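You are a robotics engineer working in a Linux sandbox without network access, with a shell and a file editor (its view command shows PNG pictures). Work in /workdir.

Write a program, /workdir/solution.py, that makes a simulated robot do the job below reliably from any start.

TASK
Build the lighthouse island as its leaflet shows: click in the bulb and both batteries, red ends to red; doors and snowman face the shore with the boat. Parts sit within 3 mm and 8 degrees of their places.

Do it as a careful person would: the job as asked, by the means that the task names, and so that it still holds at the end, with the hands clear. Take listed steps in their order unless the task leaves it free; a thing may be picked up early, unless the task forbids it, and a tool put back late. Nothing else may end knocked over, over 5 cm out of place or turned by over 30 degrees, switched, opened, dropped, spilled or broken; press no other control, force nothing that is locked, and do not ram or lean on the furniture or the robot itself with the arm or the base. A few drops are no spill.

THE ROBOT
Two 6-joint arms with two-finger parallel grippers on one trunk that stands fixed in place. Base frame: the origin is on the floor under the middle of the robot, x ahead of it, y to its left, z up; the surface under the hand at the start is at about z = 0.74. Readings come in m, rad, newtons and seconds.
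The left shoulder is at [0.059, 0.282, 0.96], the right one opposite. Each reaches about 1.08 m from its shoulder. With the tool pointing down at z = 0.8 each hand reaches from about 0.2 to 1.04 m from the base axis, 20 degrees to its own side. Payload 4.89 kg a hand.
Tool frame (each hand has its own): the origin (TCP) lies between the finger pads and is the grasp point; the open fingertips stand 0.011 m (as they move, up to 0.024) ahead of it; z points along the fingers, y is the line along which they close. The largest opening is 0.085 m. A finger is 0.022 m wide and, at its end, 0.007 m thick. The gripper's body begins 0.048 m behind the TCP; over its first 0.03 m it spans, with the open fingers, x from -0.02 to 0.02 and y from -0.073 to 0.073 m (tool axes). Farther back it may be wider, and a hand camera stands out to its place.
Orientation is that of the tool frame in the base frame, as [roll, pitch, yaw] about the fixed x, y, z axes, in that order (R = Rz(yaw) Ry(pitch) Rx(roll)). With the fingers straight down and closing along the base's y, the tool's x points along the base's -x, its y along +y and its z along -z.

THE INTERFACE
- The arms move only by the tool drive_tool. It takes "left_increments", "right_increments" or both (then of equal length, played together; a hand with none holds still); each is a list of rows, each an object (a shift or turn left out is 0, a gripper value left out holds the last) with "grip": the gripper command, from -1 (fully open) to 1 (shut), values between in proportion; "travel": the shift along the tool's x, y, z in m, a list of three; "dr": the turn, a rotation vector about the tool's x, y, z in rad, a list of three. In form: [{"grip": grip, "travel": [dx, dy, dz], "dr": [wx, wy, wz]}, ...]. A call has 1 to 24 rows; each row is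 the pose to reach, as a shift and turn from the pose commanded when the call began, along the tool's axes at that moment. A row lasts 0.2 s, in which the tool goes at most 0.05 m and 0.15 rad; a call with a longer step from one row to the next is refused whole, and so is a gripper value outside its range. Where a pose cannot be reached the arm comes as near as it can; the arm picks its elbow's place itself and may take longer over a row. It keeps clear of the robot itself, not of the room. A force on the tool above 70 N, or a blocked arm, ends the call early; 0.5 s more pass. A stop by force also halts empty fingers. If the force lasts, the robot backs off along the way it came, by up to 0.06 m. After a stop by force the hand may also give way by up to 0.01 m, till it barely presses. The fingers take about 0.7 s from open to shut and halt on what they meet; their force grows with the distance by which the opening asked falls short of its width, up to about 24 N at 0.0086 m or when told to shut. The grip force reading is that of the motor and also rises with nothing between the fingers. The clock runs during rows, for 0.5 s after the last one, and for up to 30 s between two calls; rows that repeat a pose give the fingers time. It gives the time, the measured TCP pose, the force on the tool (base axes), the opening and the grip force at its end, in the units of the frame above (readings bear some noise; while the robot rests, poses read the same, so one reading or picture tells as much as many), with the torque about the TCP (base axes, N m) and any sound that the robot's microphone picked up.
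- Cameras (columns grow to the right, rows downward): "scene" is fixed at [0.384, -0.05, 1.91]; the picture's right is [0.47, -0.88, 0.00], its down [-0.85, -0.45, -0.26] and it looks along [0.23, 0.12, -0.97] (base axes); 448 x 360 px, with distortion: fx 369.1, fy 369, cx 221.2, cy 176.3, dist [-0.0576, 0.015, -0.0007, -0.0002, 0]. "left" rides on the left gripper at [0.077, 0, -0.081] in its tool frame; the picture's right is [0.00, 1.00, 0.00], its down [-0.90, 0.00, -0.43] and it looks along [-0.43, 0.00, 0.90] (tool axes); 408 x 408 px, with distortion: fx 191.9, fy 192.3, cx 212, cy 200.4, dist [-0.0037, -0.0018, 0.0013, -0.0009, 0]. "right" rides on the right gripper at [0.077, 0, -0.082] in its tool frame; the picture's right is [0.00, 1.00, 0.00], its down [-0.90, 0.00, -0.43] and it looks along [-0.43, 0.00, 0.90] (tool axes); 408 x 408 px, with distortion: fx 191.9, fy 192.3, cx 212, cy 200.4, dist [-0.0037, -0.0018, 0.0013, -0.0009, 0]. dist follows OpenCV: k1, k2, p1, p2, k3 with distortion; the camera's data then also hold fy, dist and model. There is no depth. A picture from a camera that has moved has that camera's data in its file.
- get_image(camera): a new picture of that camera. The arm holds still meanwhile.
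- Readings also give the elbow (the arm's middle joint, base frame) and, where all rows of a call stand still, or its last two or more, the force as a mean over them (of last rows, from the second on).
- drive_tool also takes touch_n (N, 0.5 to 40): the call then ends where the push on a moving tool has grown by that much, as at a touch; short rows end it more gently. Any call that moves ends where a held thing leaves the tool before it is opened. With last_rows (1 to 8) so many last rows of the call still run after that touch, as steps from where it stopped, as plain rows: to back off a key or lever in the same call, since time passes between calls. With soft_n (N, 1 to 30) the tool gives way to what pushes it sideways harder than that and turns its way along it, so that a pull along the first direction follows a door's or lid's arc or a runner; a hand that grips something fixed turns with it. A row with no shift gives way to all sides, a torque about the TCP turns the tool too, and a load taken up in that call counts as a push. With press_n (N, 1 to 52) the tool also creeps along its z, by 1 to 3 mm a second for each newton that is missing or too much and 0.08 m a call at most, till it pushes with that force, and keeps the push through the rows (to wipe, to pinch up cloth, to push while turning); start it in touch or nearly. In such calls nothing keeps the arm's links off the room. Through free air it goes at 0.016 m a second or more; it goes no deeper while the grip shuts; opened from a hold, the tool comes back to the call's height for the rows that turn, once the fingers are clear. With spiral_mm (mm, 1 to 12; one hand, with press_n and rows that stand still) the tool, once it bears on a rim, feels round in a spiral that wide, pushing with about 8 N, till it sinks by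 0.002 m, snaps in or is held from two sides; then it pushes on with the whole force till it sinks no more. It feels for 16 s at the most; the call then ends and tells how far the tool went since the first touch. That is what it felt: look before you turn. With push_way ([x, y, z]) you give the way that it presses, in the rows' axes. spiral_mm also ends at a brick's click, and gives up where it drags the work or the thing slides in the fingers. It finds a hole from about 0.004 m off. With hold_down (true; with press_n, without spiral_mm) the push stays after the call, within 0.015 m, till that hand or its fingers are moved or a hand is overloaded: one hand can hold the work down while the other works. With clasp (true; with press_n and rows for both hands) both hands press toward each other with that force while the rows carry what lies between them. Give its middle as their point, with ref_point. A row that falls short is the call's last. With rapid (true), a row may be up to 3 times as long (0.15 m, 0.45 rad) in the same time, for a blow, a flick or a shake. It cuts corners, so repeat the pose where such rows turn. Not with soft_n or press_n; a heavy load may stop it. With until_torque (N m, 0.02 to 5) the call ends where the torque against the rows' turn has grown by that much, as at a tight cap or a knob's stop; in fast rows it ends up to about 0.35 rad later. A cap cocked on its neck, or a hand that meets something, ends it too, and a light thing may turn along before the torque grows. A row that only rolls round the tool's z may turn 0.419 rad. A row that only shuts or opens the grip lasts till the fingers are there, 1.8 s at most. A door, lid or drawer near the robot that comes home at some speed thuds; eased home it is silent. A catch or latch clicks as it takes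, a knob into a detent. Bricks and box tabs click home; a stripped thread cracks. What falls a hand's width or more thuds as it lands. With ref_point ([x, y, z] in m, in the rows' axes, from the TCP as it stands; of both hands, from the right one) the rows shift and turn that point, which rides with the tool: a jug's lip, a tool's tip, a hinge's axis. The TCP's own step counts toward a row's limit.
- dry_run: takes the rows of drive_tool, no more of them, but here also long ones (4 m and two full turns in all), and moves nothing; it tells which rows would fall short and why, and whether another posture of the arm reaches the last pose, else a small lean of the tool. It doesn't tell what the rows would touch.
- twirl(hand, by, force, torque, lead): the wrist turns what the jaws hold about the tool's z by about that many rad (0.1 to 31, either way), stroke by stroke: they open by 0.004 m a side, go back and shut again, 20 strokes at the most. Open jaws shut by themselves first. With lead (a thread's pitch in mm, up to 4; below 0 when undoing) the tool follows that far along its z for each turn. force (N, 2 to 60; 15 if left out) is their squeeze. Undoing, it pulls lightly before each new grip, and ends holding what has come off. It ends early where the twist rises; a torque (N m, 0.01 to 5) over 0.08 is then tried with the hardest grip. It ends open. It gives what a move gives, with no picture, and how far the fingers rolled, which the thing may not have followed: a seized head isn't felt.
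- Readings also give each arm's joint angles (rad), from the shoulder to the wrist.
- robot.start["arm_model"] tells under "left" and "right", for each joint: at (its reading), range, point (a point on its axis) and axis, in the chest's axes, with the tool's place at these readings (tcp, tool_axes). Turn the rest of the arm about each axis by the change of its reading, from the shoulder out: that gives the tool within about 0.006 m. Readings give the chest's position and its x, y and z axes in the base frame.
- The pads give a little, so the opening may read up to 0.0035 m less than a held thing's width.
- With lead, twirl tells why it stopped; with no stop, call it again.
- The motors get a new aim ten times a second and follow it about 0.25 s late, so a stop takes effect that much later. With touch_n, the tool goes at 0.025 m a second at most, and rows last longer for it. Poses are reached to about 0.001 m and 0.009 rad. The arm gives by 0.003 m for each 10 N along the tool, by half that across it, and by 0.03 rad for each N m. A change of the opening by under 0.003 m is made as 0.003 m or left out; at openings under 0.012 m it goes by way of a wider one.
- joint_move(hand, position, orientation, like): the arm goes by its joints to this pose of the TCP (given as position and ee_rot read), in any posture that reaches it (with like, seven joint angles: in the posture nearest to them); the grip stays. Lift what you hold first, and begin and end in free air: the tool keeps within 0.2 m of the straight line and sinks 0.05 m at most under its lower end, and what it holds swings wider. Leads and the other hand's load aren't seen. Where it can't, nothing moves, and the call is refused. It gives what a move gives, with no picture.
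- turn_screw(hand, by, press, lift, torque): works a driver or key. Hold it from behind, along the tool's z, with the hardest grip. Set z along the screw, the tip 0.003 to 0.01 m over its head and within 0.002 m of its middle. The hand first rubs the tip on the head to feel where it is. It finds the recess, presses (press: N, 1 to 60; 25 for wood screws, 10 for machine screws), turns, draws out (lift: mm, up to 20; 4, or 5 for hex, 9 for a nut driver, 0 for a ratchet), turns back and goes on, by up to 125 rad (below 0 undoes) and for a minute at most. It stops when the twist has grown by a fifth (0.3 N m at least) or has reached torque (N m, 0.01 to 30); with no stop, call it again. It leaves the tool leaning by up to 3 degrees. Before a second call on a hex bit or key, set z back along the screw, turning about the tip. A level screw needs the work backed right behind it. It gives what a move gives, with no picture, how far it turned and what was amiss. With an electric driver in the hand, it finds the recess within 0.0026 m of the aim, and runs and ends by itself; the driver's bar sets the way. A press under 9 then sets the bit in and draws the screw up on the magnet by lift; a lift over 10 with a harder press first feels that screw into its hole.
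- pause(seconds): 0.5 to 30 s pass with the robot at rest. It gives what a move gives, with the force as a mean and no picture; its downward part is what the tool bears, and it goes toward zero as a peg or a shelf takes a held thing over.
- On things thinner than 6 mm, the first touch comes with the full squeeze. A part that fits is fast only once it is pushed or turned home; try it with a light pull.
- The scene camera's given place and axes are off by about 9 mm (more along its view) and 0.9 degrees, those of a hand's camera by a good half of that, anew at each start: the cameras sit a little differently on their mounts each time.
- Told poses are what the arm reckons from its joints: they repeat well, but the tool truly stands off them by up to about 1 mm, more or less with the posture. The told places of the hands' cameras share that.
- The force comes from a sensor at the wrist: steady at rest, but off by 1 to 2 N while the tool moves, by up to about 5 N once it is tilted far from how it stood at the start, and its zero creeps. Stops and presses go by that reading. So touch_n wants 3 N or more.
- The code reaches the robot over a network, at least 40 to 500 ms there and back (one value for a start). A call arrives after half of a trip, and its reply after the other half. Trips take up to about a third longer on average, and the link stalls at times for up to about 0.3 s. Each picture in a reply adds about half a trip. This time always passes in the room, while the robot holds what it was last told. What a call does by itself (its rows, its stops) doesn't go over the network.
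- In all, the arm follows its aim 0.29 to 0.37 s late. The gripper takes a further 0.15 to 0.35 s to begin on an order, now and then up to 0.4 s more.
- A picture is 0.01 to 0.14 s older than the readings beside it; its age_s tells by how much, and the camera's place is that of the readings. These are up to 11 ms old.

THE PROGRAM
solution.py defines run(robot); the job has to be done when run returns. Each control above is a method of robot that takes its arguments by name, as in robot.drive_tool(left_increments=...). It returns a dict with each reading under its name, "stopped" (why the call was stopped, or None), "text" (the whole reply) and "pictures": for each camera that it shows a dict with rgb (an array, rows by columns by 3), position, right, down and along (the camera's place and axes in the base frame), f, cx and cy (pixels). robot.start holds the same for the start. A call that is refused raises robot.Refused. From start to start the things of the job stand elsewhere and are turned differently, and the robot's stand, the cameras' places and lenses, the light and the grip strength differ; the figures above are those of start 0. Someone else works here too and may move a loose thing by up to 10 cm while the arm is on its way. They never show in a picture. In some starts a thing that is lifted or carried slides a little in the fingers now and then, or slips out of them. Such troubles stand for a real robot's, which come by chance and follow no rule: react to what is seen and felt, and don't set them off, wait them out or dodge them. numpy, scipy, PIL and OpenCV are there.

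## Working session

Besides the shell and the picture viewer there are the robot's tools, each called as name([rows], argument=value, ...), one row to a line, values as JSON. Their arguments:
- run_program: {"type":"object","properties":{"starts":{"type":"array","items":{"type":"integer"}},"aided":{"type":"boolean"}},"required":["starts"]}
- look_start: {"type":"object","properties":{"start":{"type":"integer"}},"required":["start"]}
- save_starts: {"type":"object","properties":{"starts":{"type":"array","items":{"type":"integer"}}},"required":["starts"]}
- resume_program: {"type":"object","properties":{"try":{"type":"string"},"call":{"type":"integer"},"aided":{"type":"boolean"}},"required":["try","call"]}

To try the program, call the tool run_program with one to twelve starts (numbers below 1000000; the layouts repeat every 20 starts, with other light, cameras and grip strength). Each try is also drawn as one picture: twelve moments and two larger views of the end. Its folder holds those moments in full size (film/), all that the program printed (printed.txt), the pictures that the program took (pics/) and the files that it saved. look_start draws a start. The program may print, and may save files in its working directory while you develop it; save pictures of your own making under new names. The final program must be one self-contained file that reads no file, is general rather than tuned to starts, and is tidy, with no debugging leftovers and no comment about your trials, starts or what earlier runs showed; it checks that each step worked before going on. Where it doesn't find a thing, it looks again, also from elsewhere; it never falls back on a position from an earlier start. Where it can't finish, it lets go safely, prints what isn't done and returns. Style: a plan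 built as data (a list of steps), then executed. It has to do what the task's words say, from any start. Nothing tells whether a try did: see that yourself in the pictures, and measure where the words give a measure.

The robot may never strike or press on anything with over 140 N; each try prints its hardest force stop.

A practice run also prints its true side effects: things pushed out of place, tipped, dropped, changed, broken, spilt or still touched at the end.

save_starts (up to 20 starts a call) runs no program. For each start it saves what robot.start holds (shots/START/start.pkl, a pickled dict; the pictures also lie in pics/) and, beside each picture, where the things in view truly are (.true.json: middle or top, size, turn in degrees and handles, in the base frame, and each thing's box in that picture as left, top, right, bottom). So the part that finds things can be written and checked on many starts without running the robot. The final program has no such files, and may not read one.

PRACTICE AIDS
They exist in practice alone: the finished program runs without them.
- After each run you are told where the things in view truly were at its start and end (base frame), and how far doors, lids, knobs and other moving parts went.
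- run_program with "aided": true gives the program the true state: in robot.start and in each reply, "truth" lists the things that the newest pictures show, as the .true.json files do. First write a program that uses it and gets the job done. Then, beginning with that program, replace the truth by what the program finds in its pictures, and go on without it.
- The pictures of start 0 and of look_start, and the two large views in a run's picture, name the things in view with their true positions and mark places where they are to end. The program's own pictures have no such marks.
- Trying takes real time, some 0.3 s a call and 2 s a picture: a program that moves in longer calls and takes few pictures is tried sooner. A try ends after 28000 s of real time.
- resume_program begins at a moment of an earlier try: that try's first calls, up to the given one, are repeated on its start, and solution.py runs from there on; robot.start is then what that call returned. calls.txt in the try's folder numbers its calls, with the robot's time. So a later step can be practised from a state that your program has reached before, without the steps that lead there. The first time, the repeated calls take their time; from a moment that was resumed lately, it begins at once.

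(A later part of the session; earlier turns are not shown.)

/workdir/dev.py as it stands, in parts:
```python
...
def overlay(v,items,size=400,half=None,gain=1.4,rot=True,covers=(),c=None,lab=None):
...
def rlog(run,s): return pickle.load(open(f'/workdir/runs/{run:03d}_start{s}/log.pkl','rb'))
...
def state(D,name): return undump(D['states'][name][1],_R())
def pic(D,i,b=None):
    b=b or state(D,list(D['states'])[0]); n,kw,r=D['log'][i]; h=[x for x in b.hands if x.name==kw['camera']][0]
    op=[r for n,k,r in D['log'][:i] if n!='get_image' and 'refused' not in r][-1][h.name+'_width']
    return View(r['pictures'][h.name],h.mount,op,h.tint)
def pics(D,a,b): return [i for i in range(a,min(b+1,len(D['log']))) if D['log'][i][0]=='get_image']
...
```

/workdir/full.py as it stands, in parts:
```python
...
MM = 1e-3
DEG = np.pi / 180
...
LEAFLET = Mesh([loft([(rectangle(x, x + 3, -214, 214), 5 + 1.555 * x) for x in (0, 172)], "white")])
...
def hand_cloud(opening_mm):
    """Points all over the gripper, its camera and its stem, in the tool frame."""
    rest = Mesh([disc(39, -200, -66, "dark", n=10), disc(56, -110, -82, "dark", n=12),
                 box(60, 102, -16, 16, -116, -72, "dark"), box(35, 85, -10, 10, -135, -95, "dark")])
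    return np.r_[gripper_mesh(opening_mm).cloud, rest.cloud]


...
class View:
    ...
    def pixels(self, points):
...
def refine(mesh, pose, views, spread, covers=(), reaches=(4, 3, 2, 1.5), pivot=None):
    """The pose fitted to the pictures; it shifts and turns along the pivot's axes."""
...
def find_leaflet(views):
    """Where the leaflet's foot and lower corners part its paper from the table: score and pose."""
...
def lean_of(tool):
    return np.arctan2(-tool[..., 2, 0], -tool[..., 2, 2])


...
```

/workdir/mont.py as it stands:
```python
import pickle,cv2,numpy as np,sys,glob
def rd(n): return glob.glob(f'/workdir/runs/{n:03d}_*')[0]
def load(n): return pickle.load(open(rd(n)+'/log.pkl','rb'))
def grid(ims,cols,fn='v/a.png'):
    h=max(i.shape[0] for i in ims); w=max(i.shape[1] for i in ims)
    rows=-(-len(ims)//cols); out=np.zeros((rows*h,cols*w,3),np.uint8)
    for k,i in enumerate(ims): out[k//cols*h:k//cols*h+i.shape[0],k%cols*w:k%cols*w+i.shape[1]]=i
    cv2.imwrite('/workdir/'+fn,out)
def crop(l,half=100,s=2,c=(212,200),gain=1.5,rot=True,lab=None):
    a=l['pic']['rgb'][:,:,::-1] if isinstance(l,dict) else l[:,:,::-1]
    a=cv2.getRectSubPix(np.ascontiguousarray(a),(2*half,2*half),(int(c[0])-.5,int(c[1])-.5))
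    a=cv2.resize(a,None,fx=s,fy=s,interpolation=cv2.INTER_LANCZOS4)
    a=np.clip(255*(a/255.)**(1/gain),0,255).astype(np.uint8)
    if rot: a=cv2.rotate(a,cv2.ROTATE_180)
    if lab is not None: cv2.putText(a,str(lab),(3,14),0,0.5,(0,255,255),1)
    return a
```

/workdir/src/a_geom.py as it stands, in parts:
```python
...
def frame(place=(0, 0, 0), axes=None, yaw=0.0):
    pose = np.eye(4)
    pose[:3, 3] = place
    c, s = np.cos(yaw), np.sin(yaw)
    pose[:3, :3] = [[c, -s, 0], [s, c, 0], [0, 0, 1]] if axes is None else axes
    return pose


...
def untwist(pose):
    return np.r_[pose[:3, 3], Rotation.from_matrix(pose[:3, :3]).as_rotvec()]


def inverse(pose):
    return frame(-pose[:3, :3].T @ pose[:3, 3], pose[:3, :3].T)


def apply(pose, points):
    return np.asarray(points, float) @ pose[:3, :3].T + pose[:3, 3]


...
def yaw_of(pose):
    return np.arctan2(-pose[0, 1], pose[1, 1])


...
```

```bash
cd /workdir && ls runs 2>/dev/null | tail -5; ls; cat dr.sh seg.sh; cat dev.py | head -80
```

```text
033_start171
033_start173
033_start174
033_start177
033_start179
P_base.pkl
P_base2.pkl
__pycache__
an1.py
an2.py
ba.py
build.sh
c1.log
c2.log
col.py
core.py
cr.py
dev.py
dev_main.py
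devlog.py
dr.sh
drops.txt
e1.py
e2.py
e3.py
e4.py
e5.py
e6.py
e7.py
e8.py
ed.py
ev.sh
final.py
final_v1.py
final_v2.py
final_v3.py
full.py
geo.py
held.py
holds_16_0.pkl
holds_16_4.pkl
isl_28_62.pkl
isl_28_63.pkl
isl_28_65.pkl
isl_28_67.pkl
isl_28_69.pkl
isl_28_70.pkl
isl_28_72.pkl
isl_28_73.pkl
lib.py
lint.py
m113.pkl
m2.py
m3.py
m4.py
m5.py
m_base.py
m_parts.py
meas.py
mkfinal.sh
mode.txt
mont.py
p66.npy
pics
rect.py
replay.py
rim.npy
runs
seg.sh
sh.py
shots
solution.py
src
src_v1
src_v2
src_v3
src_v4
src_v5
start0
t1.py
t10.py
t11.py
t2.py
t20.py
t21.py
t22.pkl
t22.py
t23.py
t24.py
t25.py
t26.py
t27.py
t28.py
t29.py
t3.py
t30.py
t31.py
t32.py
t33.py
t34.py
t35.py
t36.py
t37.py
t38.py
t39.py
t4.py
t40.py
t41.py
t42.py
t43.py
t44.py
t45.py
t46.py
t47.py
t48.py
t49.py
t5.py
t50.py
t51.py
t52.py
t53.py
t54.py
t6.py
t60.py
t61.py
t62.py
t63.py
t64.py
t65.py
t66.py
t67.py
t68.py
t69.py
t7.py
t70.py
t71.py
t72.py
t73.py
t8.py
t80.py
t81.py
t82.py
t83.py
t84.py
t85.py
t9.py
tb.sh
tr.py
tt.sh
v
vb.py
#!/bin/bash
# dr.sh run : one line for each step with events
for d in runs/$(printf %03d $1)_start${2:-*}; do echo "-- ${d##*_}"; tr -s ' ' < $d/trace.txt | awk '/^ \[pic/{p=$2;next} /^==/{n=$0; sub(/ [0-9]+$/,"",n); if(n!=st){ if(ev) print substr(st,4) ":" l; l="";ev=0; st=n} next} /^DROP/{x=$0; sub(/.*\[/,"[",x); l=l" DROP"x"#"p; ev=1} /^thing/{z=$(NF-1); sub(/\]/,"",z); l=l" |r"$2(z>0.75?"S":"")" "$NF} /^study/{l=l" ST("int($(NF-1))"d,"$NF")";ev=1} /^restage/{l=l" RESTAGE";ev=1} /^ SLID/{l=l" SLID"$2; ev=1} /^set /&&!/ 0 -?[0-3]\.?[0-9]* \[/{l=l" s"; ev=1} /^TROUBLE|FAILED|anew|Error|^PRINT no /{x=$0; sub(/TROUBLE the /,"",x); if(x!~/slipped/||l!~/DROP[^|]*$/) l=l" <"x" #"p">"; ev=1} END{if(ev) print substr(st,4) ":" l}' | cut -c1-${3:-260} | head -${4:-16}; done
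seg () 
{ 
    sed 's/^    \[pic \([0-9]*\) \(.\).*/#\1\2/' runs/$(printf %03d $1)_start$2/trace.txt | tr -s ' ' | awk '/^#/{printf "%s ",$0;next}{print}' | awk -v a=$3 -v b=$4 '{if(match($0,/#[0-9]+[lr] [^#]*$/)){p=substr($0,RSTART+1)+0}} p>=a&&p<=b' | cut -c1-170
}
# offline helpers on top of full.py
from full import *
import pickle,glob,json
from mont import grid,crop,load
np.set_printoptions(precision=3,suppress=True,linewidth=160)
def overlay(v,items,size=400,half=None,gain=1.4,rot=True,covers=(),c=None,lab=None):
    us=[];U=[]
    for m,T in items:
        us.append(v.outline(m,T,covers,spacing=2).pixels); U.append(v.pixels(apply(T,m.points)))
    if c is None:
        U=np.concatenate(U); c=np.round((U.min(0)+U.max(0))/2).astype(int)
        if half is None: half=min(260,int((U.max(0)-U.min(0)).max()/2*1.2+8))
    s=size/(2*half+1)
    a=cv2.getRectSubPix(np.ascontiguousarray(v.rgb[:,:,::-1].astype(np.uint8)),(2*half+1,2*half+1),(float(c[0]),float(c[1])))
    a=cv2.resize(a,(size,size),interpolation=cv2.INTER_LANCZOS4); a=np.clip(255*(a/255.)**(1/gain),0,255).astype(np.uint8)
    for u in us:
        for p in (u-c+half+0.5)*s-0.5: cv2.circle(a,tuple(np.round(p*16).astype(int).tolist()),9,(0,255,255),-1,cv2.LINE_AA,4)
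    a=cv2.rotate(a,cv2.ROTATE_180) if rot else a
    if lab is not None: cv2.putText(a,str(lab),(3,14),0,0.45,(255,255,255),1)
    return a
M0=dict(left=twist(np.array([-5.71,-1.55,-.87,4.8,3.3,10.8])*1e-3),right=twist(np.array([3.15,5.16,-4.68,5.8,7.3,3.3])*1e-3))
def P(x,y,w=0,z=740): return frame(np.array([x,y,z])*MM,yaw=w*DEG)
K0=dict(base=(ISLAND,P(646.3,70.7,44.7)),r1=(WIDEST,P(581.3,403.9)),r2=(WIDE,P(953.5,420.9)),r3=(MEDIUM,P(666.5,462)),r4=(NARROW,P(506.6,320.6)),r5=(NARROWEST,P(849.4,213.6)),gal=(GALLERY,P(762.6,363.9)),dome=(DOME,P(841.9,401.2)),pane=(PANE,P(927.3,317.5)),cot=(COTTAGE,P(639.9,-185.1,161.3)),roof=(ROOF,P(745.2,-168.5,-97.2)),trunk=(TRUNK,P(784.1,-371.7)),snow=(SNOWMAN,P(852.6,-225.1,142)),boat=(BOAT,P(866.9,-118.1,84.1)),bat=(BATTERY,P(838.6,27.6,76.3)),bulb=(BULB,P(886.1,-39.8,165.9)),crown=(CROWN,P(659.8,-299.5,-154.4)))
def rlog(run,s): return pickle.load(open(f'/workdir/runs/{run:03d}_start{s}/log.pkl','rb'))
def views_of(D,mounts=None):
    st=D['log'][0][2]; tint={h:View(st['pictures'][h],np.eye(4),OPEN).tint for h in ('left','right')}; out=[]
    for tag,h,i in D['views']:
        v=View(D['log'][i][2]['pictures'][h],np.eye(4) if mounts is None else mounts[h],OPEN,tint[h]); v.tag,v.hand,v.truth=tag,h,D['log'][i][2].get('truth'); out.append(v)
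    return out
def show(v,size=300): return cv2.resize(cv2.rotate(v.rgb[:,:,::-1].astype(np.uint8),cv2.ROTATE_180),(size,size),interpolation=cv2.INTER_AREA)
NAMES={'widest tower ring':WIDEST,'wide tower ring':WIDE,'medium tower ring':MEDIUM,'narrow tower ring':NARROW,'narrowest tower ring':NARROWEST,'lighthouse gallery':GALLERY,'lantern pane':PANE,'lantern dome':DOME,'keeper cottage':COTTAGE,'cottage roof':ROOF,'palm trunk':TRUNK,'palm crown':CROWN,'little rowboat':BOAT,'beacon bulb':BULB,'sand snowman':SNOWMAN}
def prepared(run,s):
    D=rlog(run,s); V=views_of(D); O=V[:3]; b=Bench()
    places=[v.on_level([p],TABLE)[0] for v in O for p,_ in seeds(v,'sand',6)[:2]]
    sc,I=find_large(O,ISLAND,[p for p in places if abs(p[1])<.6 and p[0]<1.1],np.arange(12)*30*DEG)
    sl,Lf=find_large(O[1:],LEAFLET,[np.array([x,y,TABLE]) for x in (.7,.85,1.0) for y in (-.15,.15)],np.array([-10,0,10])*DEG)
    for h in ('left','right'):
        M,I=calibrate([v for v in V if v.hand==h and v.tag=='cal'],I)
        for v in V:
            if v.hand==h: v.mount(M)
    b.island=I; b.leaflet=refine(LEAFLET.mesh,Lf,O,[.02,.02,0,0,0,.1],reaches=(10,8,6,4,3,2))
    return b,V
from devlog import undump
class _R: pass
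def state(D,name): return undump(D['states'][name][1],_R())
def pic(D,i,b=None):
    b=b or state(D,list(D['states'])[0]); n,kw,r=D['log'][i]; h=[x for x in b.hands if x.name==kw['camera']][0]
    op=[r for n,k,r in D['log'][:i] if n!='get_image' and 'refused' not in r][-1][h.name+'_width']
    return View(r['pictures'][h.name],h.mount,op,h.tint)
def pics(D,a,b): return [i for i in range(a,min(b+1,len(D['log']))) if D['log'][i][0]=='get_image']
def calls(D,a,b):
    for i,(n,kw,r) in enumerate(D['log']):
        if a<=i<=b:
            if n!='drive_tool' or 'refused' in r: print(i,n,r.get('refused','')); continue
            k=[k for k in kw if 'increments' in k][0]; h=k.split('_')[0]
            print(i,h[0],len(kw[k]),(np.array(kw[k][-1]['travel'])*1e3).round(1),{a:b for a,b in kw.items() if a!=k},r['clock'],(np.array(r[h+'_position'])*1e3).round(1),r[h+'_ft_force'],r[h+'_ft_torque'],r[h+'_width'],(r['stopped'] or '')[:60],r['text'].split('heard')[1][:30] if 'heard' in r['text'] else '')
```

```bash
cd /workdir && cat src/d_find.py | sed -n 1,310p
```

```text
# ---------------------------------------------------------------- finding things

@dataclass(eq=False)
class Thing:
    """Something seen lying at a spot: a frame under it, which is level unless the thing leans on something.

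    It is `trusted` once it is known to be what it seems, and `faced` once its front is known."""
    kind: Kind
    rest: Rest
    spot: np.ndarray
    score: float
    trusted: bool = False
    faced: bool = False

    @property
    def askew(self):
        return self.spot[2, 2] < 0.9999

    @property
    def merit(self):
        """Its score, less what it takes to believe that it leans."""
        return self.score - 0.06 * self.askew - 0.05 * angle_between(self.spot[:3, 2], UP)

    def spans(self, places):
        """Which places lie within its bounds, seen from above."""
        points = apply(self.rest.pose, self.kind.mesh.points)[:, :2]
        local = apply(inverse(self.spot), places)[:, :2]
        return ((local > points.min(0) - 2 * MM) & (local < points.max(0) + 2 * MM)).all(1)

    def overlaps(self, other):
        return self.spans(other.spot[None, :3, 3])[0] or other.spans(self.spot[None, :3, 3])[0]

    @property
    def pose(self):
        return self.spot @ self.rest.pose

    @property
    def body(self):
        return self.kind.mesh, self.pose


class Stencil:
    """A grid of points on and round a mesh as a view has it, with the colours due there."""

    def __init__(self, view, kind, pose, n=14):
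        mesh = kind.mesh
        colour = kind.colour_at(apply(pose, mesh.points)[:, 2].min())
        corners = view.pixels(apply(pose, mesh.points))
        low, high = corners.min(0), corners.max(0)
        pitch = np.sqrt((high - low + 1).prod()) / n
        across, down = (np.arange(a - 2.5 * pitch, b + 2.5 * pitch, pitch) for a, b in zip(low, high))
        rays = view.rays(np.dstack(np.meshgrid(across, down)).reshape(-1, 2))
        depth, face = mesh.cast(apply(inverse(pose), view.eye), rays @ pose[:3, :3])
        hit = np.isfinite(depth)
        near = cv2.dilate(hit.reshape(len(down), -1).astype(np.uint8), np.ones((5, 5))).ravel() > 0
        depth[~hit] = np.linalg.norm(apply(pose, mesh.middle) - view.eye)
        hit &= (colour == kind.colour) | (mesh.colours[face] != kind.colour)
        self.view, self.inside = view, hit[near]
        self.points = (view.eye + rays * depth[:, None])[near]
        self.channels = np.array([CHANNEL[c] for c in np.where(hit, mesh.colours[face], colour)[near]], int)

    def match(self, points):
        """About 1 where the points have the colours due and the surroundings have not."""
        rows, columns = self.view.cells(self.view.pixels(points))
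        share = self.view.shares[rows, columns, self.channels]
        worth = np.where(self.inside, (share - 0.2) / 0.8, -share) * self.view.free[rows, columns]
        return worth.sum(-1) / max(self.inside.sum(), 1)


@lru_cache(maxsize=2)
def seeds(view, colour, smallest=0.9):
    """The middles of the picture's patches of a colour, the widest first."""
    patch = (cv2.GaussianBlur(view.shares[..., CHANNEL[colour]], (3, 3), 0) > 0.4) & view.free
    depth = cv2.GaussianBlur(cv2.distanceTransform(patch.astype(np.uint8), cv2.DIST_L2, 5), (3, 3), 0)
    rows, columns = np.nonzero((depth >= cv2.dilate(depth, np.ones((7, 7)))) & (depth > smallest))
    labels, found = cv2.connectedComponents(patch.astype(np.uint8))[1], []
    for cell in sorted(zip(rows, columns), key=lambda c: -depth[c]):
        if all(labels[cell] != labels[other] or np.hypot(*np.subtract(cell, other)) > 2 * depth[other] + 3
               for other in found):
            found.append(cell)
    return [cell[::-1] for cell in found]


def settle(views, kind, rest, spot, span, turn):
    """The spot shifted by up to `span` and turned by up to `turn` till the colours agree best."""
    stencils = [Stencil(view, kind, spot @ rest.pose) for view in views]
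    trials = np.array(list(product((0, -1, 1), (0, -1, 1), (0, -1, 1) if turn else (0,))))
    best, step = np.zeros(3), np.array([span, span, turn]) / 2
    for _ in range(5):
        moves = best + trials * step
        spots = np.array([frame(spot[:3, 3] + (x, y, 0), yaw=yaw_of(spot) + yaw) for x, y, yaw in moves])
        changes = spots @ inverse(spot)
        scores = sum(s.match(s.points @ changes[:, :3, :3].transpose(0, 2, 1) + changes[:, None, :3, 3])
                     for s in stencils) / len(stencils)
        best, step = moves[scores.argmax()], step * 0.55
    return scores.max(), spots[scores.argmax()]


def hoop_match(view, mesh, pose, shifts):
    """For each shift of the pose, how well the mesh's hoops then lie on lines of their shade."""
    def match(some):
        return (ridges[view.cells(view.pixels(points + some[:, None]))] * mesh.hoops[:, 3]).mean(1)

    points = apply(pose, mesh.hoops[:, :3])
    ridges = view.ridges(points[:, 2].min() + shifts[:, 2].min())
    return in_batches(match, shifts, 300)


def rate(view, kind, pose, covers=()):
    """How surely the picture shows the kind in this pose, from 0 to 1."""
    if len(kind.mesh.hoops):
        looks = 2.5 * hoop_match(view, kind.mesh, pose, np.zeros((1, 3)))[0]
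    else:
        stencil = Stencil(view, kind, pose)
        looks = max(stencil.match(stencil.points), 0.25)
    return np.sqrt(np.clip(looks, 0, 1)) * support(view, kind.mesh, pose, covers)


def sharpen(views, thing, covers=(), reaches=(4, 3, 2, 1.5), tilt=0.0):
    """The thing fitted to the edges in the pictures, and rated by the best two; it may rise and tip if given a tilt."""
    kind, rest = thing.kind, thing.rest
    spread = (0.01, 0.01, 0.03 * tilt, tilt, tilt, 0.3 * bool(rest.turns))
    pose = refine(kind.mesh, thing.pose, views, spread, covers, reaches, thing.spot)
    score = np.mean(sorted(rate(view, kind, pose, covers) for view in views)[-2:])
    return replace(thing, spot=pose @ inverse(rest.pose), score=rest.credit * score)


def search(views, kind, rest, place, span, yaws):
    """The best colour match for a kind near a place."""
    turn = (yaws[1] - yaws[0]) / 2 if len(yaws) > 1 else 0
    return max((settle(views, kind, rest, frame(place, yaw=yaw), span, turn) for yaw in yaws), key=lambda m: m[0])


def yaws_of(rest, step):
    return np.arange(0, 360 / rest.turns - 1, step) * DEG if rest.turns else np.zeros(1)


def guesses(view, kind, rest, level, wanted):
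    """Things of the kind that the picture may show at a level; `wanted` picks among places."""
    points = apply(rest.pose, kind.mesh.points)
    if len(kind.mesh.hoops):
        busy = cv2.blur(np.abs(view.ridges(level)), (15, 15))
        pixels = np.argwhere(busy > 0.1 + np.median(busy[view.free]))[::2, ::-1]
        places = view.on_level(np.r_[pixels, [view.centre]], level + points[:, 2].max() / 2)
        places[:, 2] = level
        places = places[wanted(places)]
        for yaw in yaws_of(rest, 15) if len(places) else ():
            scores = hoop_match(view, kind.mesh, frame(yaw=yaw) @ rest.pose, places)
            if scores.max() > 0.15:
                yield Thing(kind, rest, frame(places[scores.argmax()], yaw=yaw), scores.max())
        return
    colour = kind.colour_at(level)
    height = 0.6 * points[kind.mesh.faces[kind.mesh.colours == colour], 2].max()
    for pixel in seeds(view, colour):
        place = view.on_level([pixel], level + height) - height * UP
        if wanted(place)[0]:
            span = np.linalg.norm(points[:, :2], axis=1).max()
            score, spot = search([view], kind, rest, place[0], span, yaws_of(rest, 45 if rest.turns < 4 else 26))
            if score > 0.25:
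                yield Thing(kind, rest, spot, score)


def tumble(things, rated, spread, scales, chance):
    """The best thing that comes of shifting and tipping the best ones at random, less and less."""
    pivot = frame(apply(things[0].rest.pose, things[0].kind.mesh.middle))
    best = [rated(thing) for thing in things]
    for scale, keep, tries in scales:
        best = sorted(best, key=lambda t: -t.merit)[:keep]
        best += [rated(replace(thing, spot=thing.spot @ pivot @ twist(step) @ inverse(pivot)))
                 for thing in best for step in scale * chance.normal(0, spread, (tries, 6))]
    return max(best, key=lambda t: t.merit)


def find_askew(views, kind, rest, middle, covers):
    """The kind near a point, tipped any way from its rest: first by its colours, if it has any, then by its edges."""
    def by_colours(thing):
        stencils = [Stencil(view, kind, thing.pose, 12) for view in views]
        return replace(thing, score=np.mean([stencil.match(stencil.points) for stencil in stencils]))

    def by_edges(thing):
        return sharpen(views, thing, covers, (7, 5, 3.5, 2.5, 1.5), 0.2)

    chance, pivot = np.random.default_rng(0), frame(apply(rest.pose, kind.mesh.middle))
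    things = [Thing(kind, rest, frame(middle, yaw=yaw) @ inverse(pivot), 0) for yaw in yaws_of(rest, 20)]
    if not len(kind.mesh.hoops):
        things = [tumble(things, by_colours, [0.007] * 3 + [0.3] * 3, [(0.85 ** k, 4, 7) for k in range(14)], chance)]
    return tumble(things, by_edges, [0.001] * 3 + [0.25] * 3, [(1, 1, 8), (1, 2, 3), (0.6, 1, 4)], chance)


def identify(views, sighting, covers):
    """What pictures from several sides show at a sighting: the kind in any rest, lying level or else askew."""
    def near(places):
        return np.linalg.norm((places - sighting.spot[:3, 3])[:, :2], axis=1) < 0.04

    kind = sighting.kind
    for view, (mesh, pose) in product(views, covers):
        view.ignore(mesh, pose, [] if mesh is ISLAND.mesh else kind.mesh.colours)
    level = [thing for view, rest, height in product(views, kind.rests, (TABLE, SAND, PLINTH))
             for thing in sorted(guesses(view, kind, rest, height, near), key=lambda t: -t.score)[:2]]
    fitted = [sharpen(views, thing, covers, (5, 4, 3, 2, 1.5)) for thing in [sighting, *level]]
    best = max(fitted, key=lambda t: t.merit)
    identify.found = [best]  # dev
    for rest in kind.rests:
        if best.score < 0.6 * best.rest.credit:
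            askew = find_askew(views, kind, rest, apply(best.pose, kind.mesh.middle), covers)
            identify.found.append(askew)  # dev
            best = max(best, askew, key=lambda t: t.merit)
    return best


def find_tipped(view, mesh, pose, score, covers):
    """A pose in which the mesh is perched on one side, and its support, if that is clearly more than the score."""
    for turn in np.r_[np.eye(2), -np.eye(2)] * 10 * DEG:
        start = pose @ twist((0, 0, 2 * MM, *turn, 0))
        tipped = refine(mesh, start, [view], (0.002, 0.002, 0.001, 0.1, 0.1, 0), covers)
        if angle_between(tipped[:3, 2], UP) > 6 * DEG and support(view, mesh, tipped, covers) > score + 0.06:
            return tipped, support(view, mesh, tipped, covers)
    return pose, score


def front_scores(view, kind, pose, turns, covers=()):
    """For each turn of the part about its axis: how clearly its front shows, and how squarely it faces the eye."""
    r, z, bearing, beside = np.array(kind.front.marks).T
    angles = turns[:, None, None] + (bearing + np.array([[0], [-1], [1]]) * beside) * DEG
    points = apply(pose, np.stack([r * np.sin(angles), -r * np.cos(angles), z + 0 * angles], -1) * MM)
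    pixels = view.pixels(points).reshape(len(turns), -1, 2).astype(np.float32)
    tone = cv2.remap(view.tones[..., kind.front.tone].astype(np.float32), pixels, None, cv2.INTER_LINEAR)
    tone = tone.reshape(angles.shape)
    clarity = np.clip((tone[:, :1] - tone[:, 1:]) / kind.front.contrast, -1, 1.5).mean((1, 2))
    eye = apply(inverse(pose), view.eye)
    square = np.cos(turns - np.arctan2(eye[0], -eye[1])) * (angle_between(eye, UP) > 22 * DEG)
    return clarity, square * view.sees(points.reshape(-1, 3), covers).reshape(len(turns), -1).all(1)


def find_front(view, kind, pose, covers=()):
    """The turn at which the picture best shows the part's front, how clearly, and which turns are in plain view."""
    clarity, square = front_scores(view, kind, pose, DEGREES, covers)
    clarity = np.where((square > 0.55) & kind.alike, np.maximum(clarity, 0), 0)
    best = DEGREES[clarity.argmax()]
    weight = np.maximum(clarity - clarity.max() / 2, 0) * (abs(wrap(DEGREES - best)) < 20 * DEG)
    turn = wrap(best + weight @ wrap(DEGREES - best) / max(weight.sum(), 1e-9))
    trace("front", kind.name, clarity.max(), turn / DEG, square[clarity.argmax()])  # dev
    return turn, clarity.max(), square > 0.8


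def is_bare(view, place, covers):
    """Whether the picture shows nothing but table round the place. Seen at a low angle, the table may glare."""
    points = np.mgrid[-0.04:0.041:0.005, -0.04:0.041:0.005, 0:1].reshape(3, -1).T + (*place[:2], TABLE)
    cells = view.cells(view.pixels(points[view.sees(points, covers)]))
    bare = view.plain[cells] | (view.tones[cells][:, 0] > 0) & (angle_between(view.eye - place, UP) > 50 * DEG)
    trace("bare", len(bare), bare.mean() if len(bare) else 0)  # dev
    return len(bare) > 30 and bare.mean() > 0.9


def find_leaflet(views):
    """Where the leaflet's foot and lower corners part its paper from the table: score and pose."""
    def sheet(x, y):
        return x, y, 0.005 + 1.555 * x

    pairs = [(sheet(0.008, y), (-0.016, y, 0)) for y in np.linspace(-0.19, 0.19, 8)]
    pairs += [(sheet(x, 0.202 * s), sheet(x, 0.228 * s)) for x in (0.008, 0.018, 0.028) for s in (1, -1)]
    places = np.mgrid[0.6:1.15:0.008, -0.4:0.4:0.008, 0:1].reshape(3, -1).T + TABLE * UP
    found = []
    for yaw in np.arange(-24, 25, 2) * DEG:
        points = apply(frame(yaw=yaw), pairs) + places[:, None, None]
        scores = 0
        for view in views:
            cells = view.cells(view.pixels(points))
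            plain = view.plain[cells]
            scores += (view.free[cells].all(2) & plain[..., 1] & ~plain[..., 0]).mean(1) / len(views)
        found.append((scores.max(), frame(places[scores.argmax()], yaw=yaw)))
    score, pose = max(found, key=lambda f: f[0])
    return score, refine(LEAFLET, pose, views, (0.008, 0.008, 0, 0, 0, 0.03), reaches=(6, 4, 3, 2))


def find_island(views, places, yaws):
    """The island in several pictures, searched round the given places."""
    rest = ISLAND.rests[0]
    _, spot = max((search(views, ISLAND, rest, place, 0.14, yaws) for place in places), key=lambda m: m[0])
    return settle(views, ISLAND, rest, spot, 0.02, 6 * DEG)[1]


def calibrate(views, island):
    """How the camera that took these pictures of the island sits on its mount, and the island's pose."""
    def placer(view):
        return lambda x: view.pose @ inverse(view.told @ mount @ twist(x[:6])) @ island @ twist(x[6:])

    def misses(x):
        return np.r_[np.concatenate([(view.pixels(apply(placer(view)(x * spread), marks)) - pixels).ravel()
                                     for view, pixels in zip(views, seen)]), x]

    mount = inverse(views[0].told) @ views[0].pose
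    spread = np.array([0.005] * 3 + [0.012] * 3 + [0.01, 0.01, 0, 0, 0, 0.05])
    marks = np.c_[octagon(0.13, 0.07, 0.03), np.full(8, 0.022)]
    seen = []
    for view in views:
        pose = settle([view], ISLAND, ISLAND.rests[0], island, 0.02, 5 * DEG)[1]
        pose = refine(ISLAND.mesh, pose, [view], (0.01, 0.01, 0.01, 0.02, 0.02, 0.05), reaches=(7, 5, 4, 3, 2))
        seen.append(view.pixels(apply(pose, marks)))
    x = least_squares(misses, np.zeros(12), loss="soft_l1").x * spread
    for reaches in ((3, 2, 1.5, 1.5), ()):
        mount, island = mount @ twist(x[:6]), island @ twist(x[6:])
        for view in views:
            view.mount(mount)
        x = fit_edges([(view, ISLAND.mesh, (), placer(view)) for view in views], spread, reaches)
    return mount, island
```

```bash
cd /workdir && . ./seg.sh; grep -n "front battery" runs/033_start177/trace.txt | head -40; seg 33 177 30 140 | head -120
```

```text
61:== front battery 80
70:PRINT front battery: the fingers met something beside the battery
83:PRINT front battery: the fingers met something beside the battery
94:PRINT front battery: the fingers met something beside the battery
109:PRINT front battery: the fingers met something beside the battery
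120:PRINT front battery: the fingers met something beside the battery
135:PRINT front battery: the fingers met something beside the battery
146:PRINT front battery: the fingers met something beside the battery
157:PRINT front battery: the fingers met something beside the battery
168:PRINT front battery: the fingers met something beside the battery
186:DROP front battery [ 0.77 -0.01  0.86]
187:PRINT front battery: the battery slipped out of the fingers
208:set front battery 0 0.23 [0.33 0.16] [0.6 0.  1.3] True False 0.01 [0. 0.]
216:check front battery [ 0.39 -0.56  0.    0.   -0.53] 0.69
730:VERDICT back battery unseen; front battery unseen; bulb unseen; snowman unseen
#17l #19l #21l #23l #25l #27l #30r #32r #34r #36r mount right [-4.51 1.4 3.62 -2.17 -0.97 -6.86] [0.85 0.87 0.82 0.86]
#38r #40r #42r #44r #46r #48r loose [('roof', 0.84), ('medium ring', 0.79), ('widest ring', 0.78), ('dome', 0.77), ('bulb', 0.77), ('narrow ring', 0.75), ('wide ring', 0.
== back battery 48
thing 0 [ 0.78 -0. 0.74] 0.74
route right 7.47 86.36 -0. 0. 14.
#50r refind battery 0.63 [-1.32 0.93] -0.07
gripped battery 13.7 [0.74 0.02 0.58] [-0.2 0.3 0.3]
#53r held [-0.23 -0.03 -0.12] 0.72
DROP back battery [ 0.73 -0.01 0.83]
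PRINT back battery: the battery slipped out of the fingers
TROUBLE the battery slipped out of the fingers
#58r thing 0 [0.8 0.11 0.74] 0.67
route right 6.3 99.9 20. 0. 14.
#60r refind battery 0.58 [-1.06 1.15] 0.8
gripped battery 13.7 [0.04 0.04 0.48] [-0.2 -0.4 0.7]
#63r held [ 0.33 -0.1 0.1 ] 0.79
#65r load 0.79
island [ 0.08 -0.01] -0.02 0.71
#68r load 0.7
set back battery 0 0.17 [-0.05 0.17] [0.2 0. 0. ] True False 20. [0. 0.]
#71r touch [-0.14 -0.14 5.46] [ 0. -0.6 0.9] False
press [ 0.76 -0.14 0.36] [ 1.1 -0.6 8.7] True
lag 0 [0.04 0.44 5.34] [-0.38 0.12 -0.27]
lag 1 [0.04 0.44 5.44] [-0.49 0.12 -0.27]
#80r island [0.02 0.14] -0.03 0.78
check back battery [ 0.22 -0.22 0. 0. 0.47] 0.72
== front battery 80
#83r #85r #87r study battery 3 0 [0.87 0. 0.74] 0. 0.53
thing 0 [0.87 0. 0.74] 0.53
route right 11.59 85.69 20. 0. 14.
#89r refind battery 0.53 [ 0.38 -0.65] 0.22
PRINT front battery: the fingers met something beside the battery
TROUBLE the fingers met something beside the battery
#93r #95r #97r #99r study battery 3 0 [0.87 0. 0.74] 0. 0.51
thing 0 [0.87 0. 0.74] 0.51
route left 14.01 -93.61 10. 0. 7.
lag 0 [1.6 1.95 0.55] [-0.05 0.09 -0.07]
lag 1 [1.58 1.95 0.45] [-0.05 0.09 -0.07]
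#104l refind battery 0.67 [-0.11 -2.02] 0.46
PRINT front battery: the fingers met something beside the battery
TROUBLE the fingers met something beside the battery
#108l #110l #112l #114l study battery 3 0 [ 0.87 -0. 0.74] 0. 0.6
thing 0 [ 0.87 -0. 0.74] 0.6
route left 14.21 87.98 -20. 0. 7.
#116l refind battery 0.66 [-0.22 -0.8 ] -0.09
PRINT front battery: the fingers met something beside the battery
TROUBLE the fingers met something beside the battery
#120l #122l #124l #126l study battery 3 0 [ 0.71 -0.02 0.77] 16.68 0.31
#128l #130l #132l study battery 3 0 [ 0.87 -0. 0.74] 0. 0.56
thing 0 [ 0.87 -0. 0.74] 0.56
route right 14.18 87.73 10. 0. 14.
#135r refind battery 0.46 [-0.74 0.91] 0.7
PRINT front battery: the fingers met something beside the battery
TROUBLE the fingers met something beside the battery
```

```bash
cd /workdir && cat > t86.py <<'EOF'
from dev import *
D=rlog(33,177)
print(list(D['states'])[:8])
b=state(D,list(D['states'])[1])
Lf=b.bench.leaflet; print('leaflet',Lf[:3,3],yaw_of(Lf)/DEG)
for i,(n,kw,r) in enumerate(D['log']):
    if 80<i<200 and n=='drive_tool' and r.get('stopped'):
        k=[k for k in kw if 'increments' in k][0]; h=k.split('_')[0]
        T=frame(r[h+'_position'],Rotation.from_euler('xyz',r[h+'_ee_rot']).as_matrix())
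        cl=apply(inverse(Lf)@T,hand_cloud(round(r[h+'_width']/MM)))
        # signed distance from leaflet front plane (positive = in front)
        d=(cl[:,2]-0.005-1.555*cl[:,0])/np.hypot(1,1.555)
        j=d.argmin()
        print(i,h,(T[:3,3]*1e3).round(1),'yaw',(yaw_of(T)/DEG).round(),'lean',(lean_of(T)/DEG).round(),'w',r[h+'_width'],'F',r[h+'_ft_force'],'Tq',r[h+'_ft_torque'],'| d',round(d[j]*1e3,1),(hand_cloud(round(r[h+'_width']/MM))[j]*1e3).round(), r['stopped'][:70])
tr=D['log'][0][2].get('truth')
print([t for t in tr if 'leaf' in str(t)][:1])
EOF
python t86.py
```

```text
['back battery', '@48', '@56', '@69', '@78', 'front battery', '@80', 'study87']
leaflet [ 0.895 -0.001  0.74 ] -1.7472266544299109
90 right [871.6  -7.9 784.8] yaw 86.0 lean 20.0 w 0.0279 F [-0.3, -0.2, -0.4] Tq [0.05, -0.04, -0.03] | d 8.0 [ 12. -22.  24.] stopped in row 3 (right hand): the force on the tool changed by as muc
105 left [871.5   3.6 773.3] yaw -93.0 lean 10.0 w 0.0207 F [0.8, 0.1, 0.0] Tq [-0.01, 0.1, -0.03] | d 5.2 [12. 19. 25.] stopped in row 3 (left hand): the force on the tool changed by as much
117 left [871.5   7.2 772.6] yaw 88.0 lean -20.0 w 0.0207 F [0.3, 0.0, 0.5] Tq [0.03, 0.03, -0.04] | d 4.5 [-12. -19.  25.] stopped in row 3 (left hand): the force on the tool changed by as much
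136 right [870.1  -2.8 774.3] yaw 88.0 lean 10.0 w 0.0279 F [-0.1, 0.2, 0.1] Tq [-0.01, 0.02, -0.01] | d 4.1 [ 12. -22.  24.] stopped in row 3 (right hand): the force on the tool changed by as muc
149 right [870.3   0.9 772.4] yaw -92.0 lean -0.0 w 0.0272 F [0.0, -0.1, -0.2] Tq [0.05, 0.06, 0.01] | d 4.2 [12. 22. 24.] stopped in row 3 (right hand): the force on the tool changed by as muc
166 left [870.6  -0.5 772. ] yaw 88.0 lean 0.0 w 0.0272 F [0.0, -0.2, 1.1] Tq [0.02, 0.07, 0.01] | d 3.8 [-12. -22.  24.] stopped in row 3 (left hand): the force on the tool changed by as much
179 left [871.1  -0.1 771.4] yaw -92.0 lean -0.0 w 0.0272 F [-0.3, 0.2, 1.3] Tq [-0.03, 0.05, 0.02] | d 3.0 [12. 22. 24.] stopped in row 3 (left hand): the force on the tool changed by as much
191 left [872.3   8.8 774. ] yaw 88.0 lean -20.0 w 0.0272 F [0.4, -0.2, 1.0] Tq [0.09, 0.03, -0.03] | d 2.3 [-12. -22.  24.] stopped in row 3 (left hand): the force on the tool changed by as much
[]
```

```bash
cd /workdir && cat > t87.py <<'EOF'
from dev import *
D=rlog(33,177)
b=state(D,'@80')
Lf=b.bench.leaflet
ims=[]
for i in (83,85,87,89,104,116):
    v=pic(D,i,b)
    c=np.round(v.pixels(np.array([[0.88,0,0.745]]))[0]).astype(int)
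    ims.append(overlay(v,[(LEAFLET,Lf)],size=420,half=70,c=c,lab=i))
cv2.imwrite('v/a.png',grid(ims,3))
EOF
python t87.py
```

```text
Traceback (most recent call last):
  File "/workdir/t87.py", line 10, in <module>
    cv2.imwrite('v/a.png',grid(ims,3))
    ~~~~~~~~~~~^^^^^^^^^^^^^^^^^^^^^^^
cv2.error: OpenCV(4.12.0) /io/opencv/modules/imgcodecs/src/loadsave.cpp:1146: error: (-215:Assertion failed) !_img.empty() in function 'imwrite'
```

View /workdir/v/a.png

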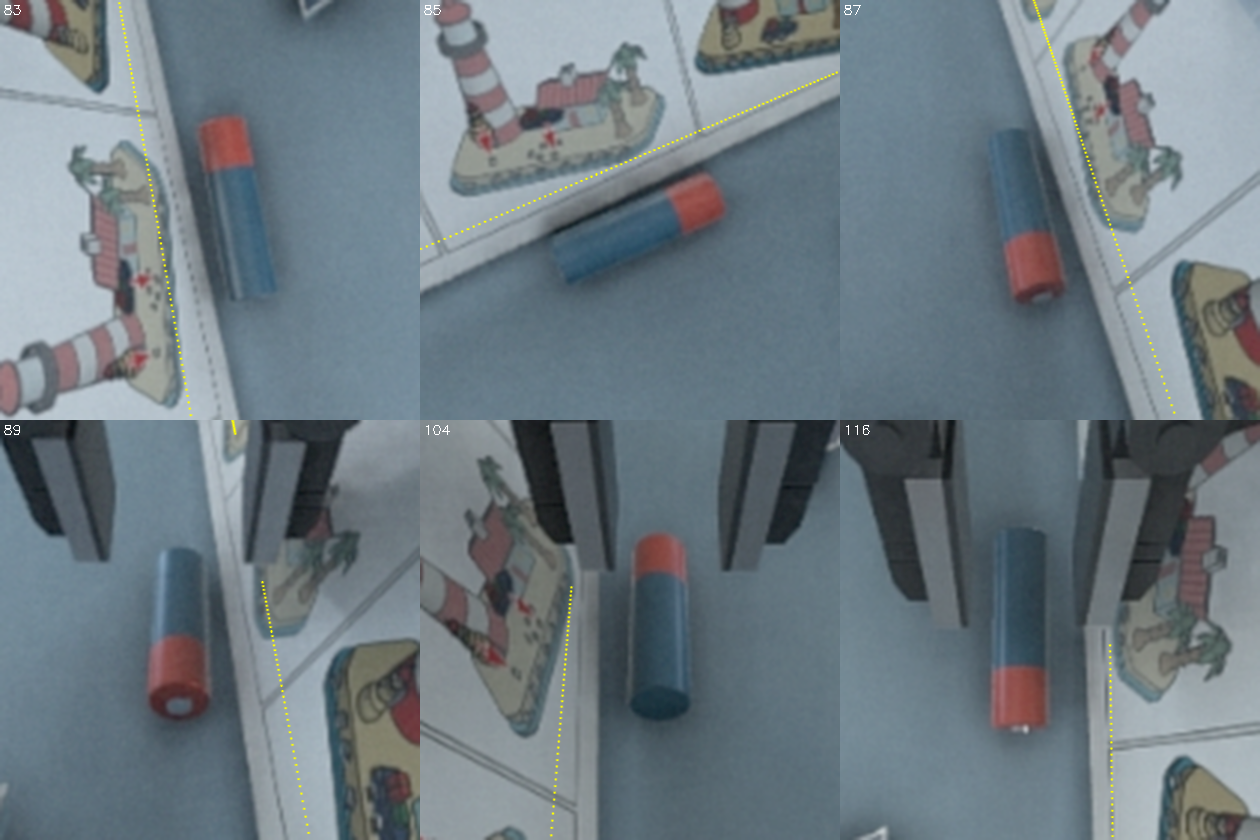

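```bash
cd /workdir && sed -n 1,140p src/c_view.py
```

```text
# ---------------------------------------------------------------- pictures

# Brightness, red to green and blue to green, as logarithms relative to the table's: middles and spreads.
COLOURS = {
    "table": ((-0.1, 0.0, 0.0), (0.4, 0.035, 0.03)),
    "glass": ((0.1, 0.0, -0.02), (0.3, 0.04, 0.03)),
    "white": ((0.2, 0.15, -0.09), (0.3, 0.045, 0.035)),
    "dark": ((-0.8, 0.14, -0.07), (0.35, 0.05, 0.04)),
    "sand": ((-0.15, 0.26, -0.33), (0.3, 0.05, 0.06)),
    "brown": ((-0.6, 0.39, -0.37), (0.3, 0.07, 0.09)),
    "red": ((-0.5, 0.85, -0.08), (0.45, 0.25, 0.08)),
    "green": ((-0.65, -0.35, -0.33), (0.4, 0.13, 0.1)),
    "yellow": ((-0.25, 0.33, -0.78), (0.3, 0.07, 0.2)),
    "mint": ((-0.1, -0.11, -0.08), (0.4, 0.045, 0.03)),
    "navy": ((-0.8, 0.05, 0.05), (0.3, 0.08, 0.06)),
    "blue": ((-0.75, -0.22, 0.08), (0.3, 0.08, 0.04)),
}
CHANNEL = {name: k for k, name in enumerate(COLOURS)}
Outline = namedtuple("Outline", "points pixels normals weight telling shade")


class View:
    """One picture of a hand camera, with the camera's true place."""

    def __init__(self, picture, mount, opening, tint=None):
        self.rgb = picture["rgb"].astype(np.float32)
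        self.size = np.array(self.rgb.shape[1::-1])
        self.focal = np.array([picture["f"], picture.get("fy", picture["f"])])
        self.centre = np.array([picture["cx"], picture["cy"]])
        self.distortion = np.array(picture.get("dist", np.zeros(5)), float)
        axes = np.array([picture["right"], picture["down"], picture["along"]]).T
        self.told = frame(picture["position"], Rotation.from_matrix(axes).as_matrix())
        self.tool = self.told @ inverse(LENS)
        self.opening = opening
        self.mount(mount)
        self.tint = self.table_tint() if tint is None else tint

    def mount(self, offset):
        self.pose = self.told @ offset
        self.eye = self.pose[:3, 3]
        gripper = gripper_mesh(round(self.opening / MM))
        self.free = np.pad(np.ones(self.size[::-1] - 6, bool), 3)
        self.ignore(gripper, self.tool, gripper.colours)

    def ignore(self, mesh, pose, colours):
        """Leaves out the pixels on those faces of the mesh that have one of the colours."""
        covered = np.zeros(self.free.shape, np.uint8)
        for face in self.pixels(apply(pose, mesh.points))[mesh.faces[np.isin(mesh.colours, colours)]]:
            cv2.fillConvexPoly(covered, np.round(face).astype(np.int32), 1)
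        self.free &= cv2.dilate(covered, np.ones((5, 5))) == 0

    def table_tint(self):
        ground = np.mgrid[-0.2:0.2:0.005, -0.2:0.2:0.005, 0:1].reshape(3, -1).T + (*self.eye[:2], TABLE)
        logs = np.log(self.rgb[self.cells(self.pixels(ground[self.sees(ground)]))] + 8)
        return np.median(logs[logs[:, 2] - logs[:, 0] > 0.5 * np.percentile(logs[:, 2] - logs[:, 0], 90)], axis=0)

    @cached_property
    def tones(self):
        logs = np.log(cv2.GaussianBlur(self.rgb, (3, 3), 0.6) + 8) - self.tint
        return np.dstack([logs.mean(2), logs[..., 0] - logs[..., 1], logs[..., 2] - logs[..., 1]])

    @cached_property
    def shares(self):
        """For each pixel, how much it is of each colour."""
        like = np.dstack([np.exp(-0.5 * (((self.tones - middle) / spread) ** 2).sum(2))
                          for middle, spread in np.float32([*COLOURS.values()])])
        return like / (like[..., CHANNEL["glass"] + 1:].sum(2) + like[..., :2].max(2) + 0.01)[..., None]

    @cached_property
    def plain(self):
        """Which pixels have the table's hue."""
        return np.abs(self.tones[..., 1:]).max(2) < 0.09

    @cached_property
    def lines(self):
        """Thin bright (up to 1) and dark (down to -1) lines on glass: over the table, and over the sand."""
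        light, hue, sand = self.tones[..., 0].astype(np.float32), self.tones[..., 1:], np.array(COLOURS["sand"][0][1:])
        sandy = np.clip(hue @ sand / (sand @ sand), 0, 0.5)[..., None] * sand
        pale = (abs(hue - sandy).max(2) < 0.07) & (light > -0.5)
        lines = np.clip((light - cv2.GaussianBlur(light, (0, 0), 1.8)) / 0.025, -1, 1)
        return (lines * cv2.erode((self.plain & self.free).astype(np.uint8), np.ones((3, 3))),
                lines * self.free * np.minimum(2 * cv2.blur(pale.astype(np.float32), (5, 5)), 1))

    def ridges(self, height):
        """The lines on glass that lies so high."""
        return self.lines[int(height > RAISED)]

    @cached_property
    def slopes(self):
        """The products of the colours' slopes across and down, evened out between faint and strong edges."""
        soft = cv2.GaussianBlur(self.rgb, (0, 0), 0.8)
        across, down = (cv2.Sobel(soft, cv2.CV_32F, *order) / 8 for order in ((1, 0), (0, 1)))
        products = np.dstack([(across * across).mean(2), 2 * (across * down).mean(2), (down * down).mean(2)])
        return products / (cv2.dilate(products[..., 0] + products[..., 2], np.ones((5, 5))) + 4)[..., None]

    def pixels(self, points):
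        q = (points - self.eye) @ self.pose[:3, :3]
        x, y = (np.clip(q[..., k] / np.maximum(q[..., 2], MM), -2.5, 2.5) for k in (0, 1))
        k1, k2, p1, p2, k3 = self.distortion
        r = x * x + y * y
        gain = 1 + r * (k1 + r * (k2 + r * k3))
        return np.stack([x * gain + 2 * p1 * x * y + p2 * (r + 2 * x * x),
                         y * gain + 2 * p2 * x * y + p1 * (r + 2 * y * y)], -1) * self.focal + self.centre

    def rays(self, pixels):
        flat = (np.asarray(pixels, float) - self.centre) / self.focal
        true = cv2.undistortPoints(flat.reshape(-1, 1, 2), np.eye(3), self.distortion)[:, 0]
        return unit(np.c_[true, np.ones(len(true))] @ self.pose[:3, :3].T)

    def on_level(self, pixels, z):
        rays = self.rays(pixels)
        return self.eye + rays * (z - self.eye[2]) / np.minimum(rays[:, 2:], -0.01)

    def cells(self, pixels):
        u, v = np.moveaxis(np.clip(np.round(pixels), 0, self.size - 1).astype(int), -1, 0)
        return v, u

    def sample(self, pixels):
        pixels = pixels.astype(np.float32)
        return cv2.remap(self.rgb, pixels[..., 0], pixels[..., 1], cv2.INTER_CUBIC, borderMode=cv2.BORDER_REPLICATE)

    def sees(self, points, covers=()):
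        seen = self.free[self.cells(self.pixels(points))]
        for mesh, pose in covers:
            seen[seen] = ~mesh.hides(pose, self.eye, points[seen])
        return seen

    def outline(self, mesh, pose, covers=(), spacing=2.5):
        """Points on what shows of the mesh's edges or hoops."""
        if len(mesh.hoops):
            points, shade = mesh.hoops[:, :3], mesh.hoops[:, 3]
            way = self.pixels(apply(pose, points + 0.01 * np.cross(UP, points))) - self.pixels(apply(pose, points))
            weight = telling = np.ones(len(points))
        else:
            first, second = mesh.facing(apply(inverse(pose), self.eye))[mesh.sides.T]
            shown = np.flatnonzero((first != second) | (mesh.sharp & first))
            start, end = self.pixels(apply(pose, mesh.points))[mesh.edges[shown].T]
            length = np.linalg.norm(end - start, axis=1)
            count = np.where(length < 0.5, 0, np.maximum(1, np.round(length / spacing))).astype(int)
            edge = np.repeat(np.arange(len(shown)), count)
```

```bash
cd /workdir && cat mont.py | head -30; cat > t88.py <<'EOF'
from dev import *
import sys
for d in sorted(glob.glob('runs/033_start*')):
    s=int(d.split('start')[1]); D=rlog(33,s); b=state(D,'back battery')
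    P_=pics(D,0,8)[:3]
    V=[pic(D,i,b) for i in P_]
    sc,L=find_leaflet(V[-2:])
    L3=refine(LEAFLET,L,V,(0.008,0.008,0,0,0,0.03),reaches=(6,4,3,2))
    # all survey views
    W=[pic(D,i,b) for i in pics(D,0,48)]
    L4=refine(LEAFLET,L,W,(0.008,0.008,0,0,0,0.03),reaches=(6,4,3,2))
    f=lambda L:(np.round(L[:2,3]*1e3,1),round(yaw_of(L)/DEG,1))
    print(s,f(b.bench.leaflet),f(L),f(L3),f(L4),round(sc,2),untwist(b.hands[0].mount)*1e3)
EOF
python t88.py
```

```text
import pickle,cv2,numpy as np,sys,glob
def rd(n): return glob.glob(f'/workdir/runs/{n:03d}_*')[0]
def load(n): return pickle.load(open(rd(n)+'/log.pkl','rb'))
def grid(ims,cols,fn='v/a.png'):
    h=max(i.shape[0] for i in ims); w=max(i.shape[1] for i in ims)
    rows=-(-len(ims)//cols); out=np.zeros((rows*h,cols*w,3),np.uint8)
    for k,i in enumerate(ims): out[k//cols*h:k//cols*h+i.shape[0],k%cols*w:k%cols*w+i.shape[1]]=i
    cv2.imwrite('/workdir/'+fn,out)
def crop(l,half=100,s=2,c=(212,200),gain=1.5,rot=True,lab=None):
    a=l['pic']['rgb'][:,:,::-1] if isinstance(l,dict) else l[:,:,::-1]
    a=cv2.getRectSubPix(np.ascontiguousarray(a),(2*half,2*half),(int(c[0])-.5,int(c[1])-.5))
    a=cv2.resize(a,None,fx=s,fy=s,interpolation=cv2.INTER_LANCZOS4)
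    a=np.clip(255*(a/255.)**(1/gain),0,255).astype(np.uint8)
    if rot: a=cv2.rotate(a,cv2.ROTATE_180)
    if lab is not None: cv2.putText(a,str(lab),(3,14),0,0.5,(0,255,255),1)
    return a
160 (array([933.4,  68. ]), np.float64(-4.6)) (array([931.3,  63.4]), np.float64(-1.0)) (array([930.5,  63. ]), np.float64(-1.0)) (array([931.2,  60.4]), np.float64(-1.4)) 1.0 [ -0.719   5.864  -5.192   0.661   1.677 -14.48 ]
162 (array([840.4, -64.6]), np.float64(1.2)) (array([840.7, -62.7]), np.float64(0.3)) (array([840.6, -62.8]), np.float64(0.3)) (array([842. , -62.7]), np.float64(0.5)) 1.0 [ 3.059  0.31   0.714 -3.911 -3.471 11.013]
163 (array([887.7,  13.2]), np.float64(-1.6)) (array([888.5,  15. ]), np.float64(-1.5)) (array([888.3,  14.4]), np.float64(-1.4)) (array([889.2,  14.1]), np.float64(-1.3)) 1.0 [ 0.758 -2.623 -5.11  -7.241 -1.734 -1.281]
165 (array([ 898.6, -121.8]), np.float64(-1.8)) (array([ 906.2, -126.8]), np.float64(-1.1)) (array([ 905.9, -126.7]), np.float64(-0.9)) (array([ 905.1, -126.3]), np.float64(-1.5)) 0.93 [  0.263   1.741   8.     -2.257  -7.323 -18.192]
168 (array([773. , -27.1]), np.float64(-1.1)) (array([772.3, -12.9]), np.float64(-4.9)) (array([772.1, -12.8]), np.float64(-4.9)) (array([771.6, -12.7]), np.float64(-5.0)) 0.93 [ -6.745   2.084   2.169 -12.399   3.835  -8.228]
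171 (array([909.8, -41.5]), np.float64(-1.7)) (array([909.5, -45.5]), np.float64(-2.1)) (array([909.3, -45.7]), np.float64(-2.0)) (array([910.4, -45.2]), np.float64(-1.9)) 1.0 [-2.758  2.763 -2.858  5.14  -2.887  5.728]
173 (array([887.5, -98.6]), np.float64(-0.4)) (array([892.8, -91.7]), np.float64(0.3)) (array([892.7, -96.1]), np.float64(0.3)) (array([892.7, -89.5]), np.float64(-0.1)) 1.0 [-0.015  3.052  1.508  0.654  5.236 -8.278]
174 (array([924.9, -91.3]), np.float64(0.5)) (array([933.2, -95.3]), np.float64(0.1)) (array([933.3, -95.3]), np.float64(0.1)) (array([935. , -95.6]), np.float64(-0.0)) 1.0 [-3.858  5.443  0.202 -3.488  0.987  5.36 ]
177 (array([895.4,  -1. ]), np.float64(-1.7)) (array([890.5,  13.3]), np.float64(-2.5)) (array([890.,  13.]), np.float64(-2.4)) (array([891.3,  14.3]), np.float64(-2.5)) 1.0 [ 1.839 -6.439 11.167  0.194 12.365 -0.712]
179 (array([845.2, -67. ]), np.float64(3.8)) (array([849.6, -68.5]), np.float64(4.0)) (array([849.6, -68.5]), np.float64(4.0)) (array([849.8, -68.2]), np.float64(3.8)) 1.0 [-3.175  0.262 10.071 -4.17   4.102 -1.704]
```

```bash
cd /workdir && cat > t87.py <<'EOF'
from dev import *
D=rlog(33,177)
b=state(D,'@80')
V=[pic(D,i,b) for i in pics(D,0,8)[:3]]
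Lf=find_leaflet(V[-2:])[1]
ims=[]
for i in (83,85,87,89,104,116):
    v=pic(D,i,b)
    c=np.round(v.pixels(np.array([[0.88,0,0.745]]))[0]).astype(int)
    ims.append(overlay(v,[(LEAFLET,Lf)],size=300,half=50,c=c,lab=i))
for v in V:
    c=np.round(v.pixels(np.array([[0.88,0,0.745]]))[0]).astype(int)
    ims.append(overlay(v,[(LEAFLET,Lf)],size=300,half=50,c=c,lab='o'))
for v in V[1:]:
    c=np.round(v.pixels(apply(Lf,np.array([[0,0.2,0]])))[0]).astype(int)
    ims.append(overlay(v,[(LEAFLET,Lf)],size=300,half=50,c=c,lab='o'))
grid(ims,4)
EOF
python t87.py
```

```text
(no output)
```

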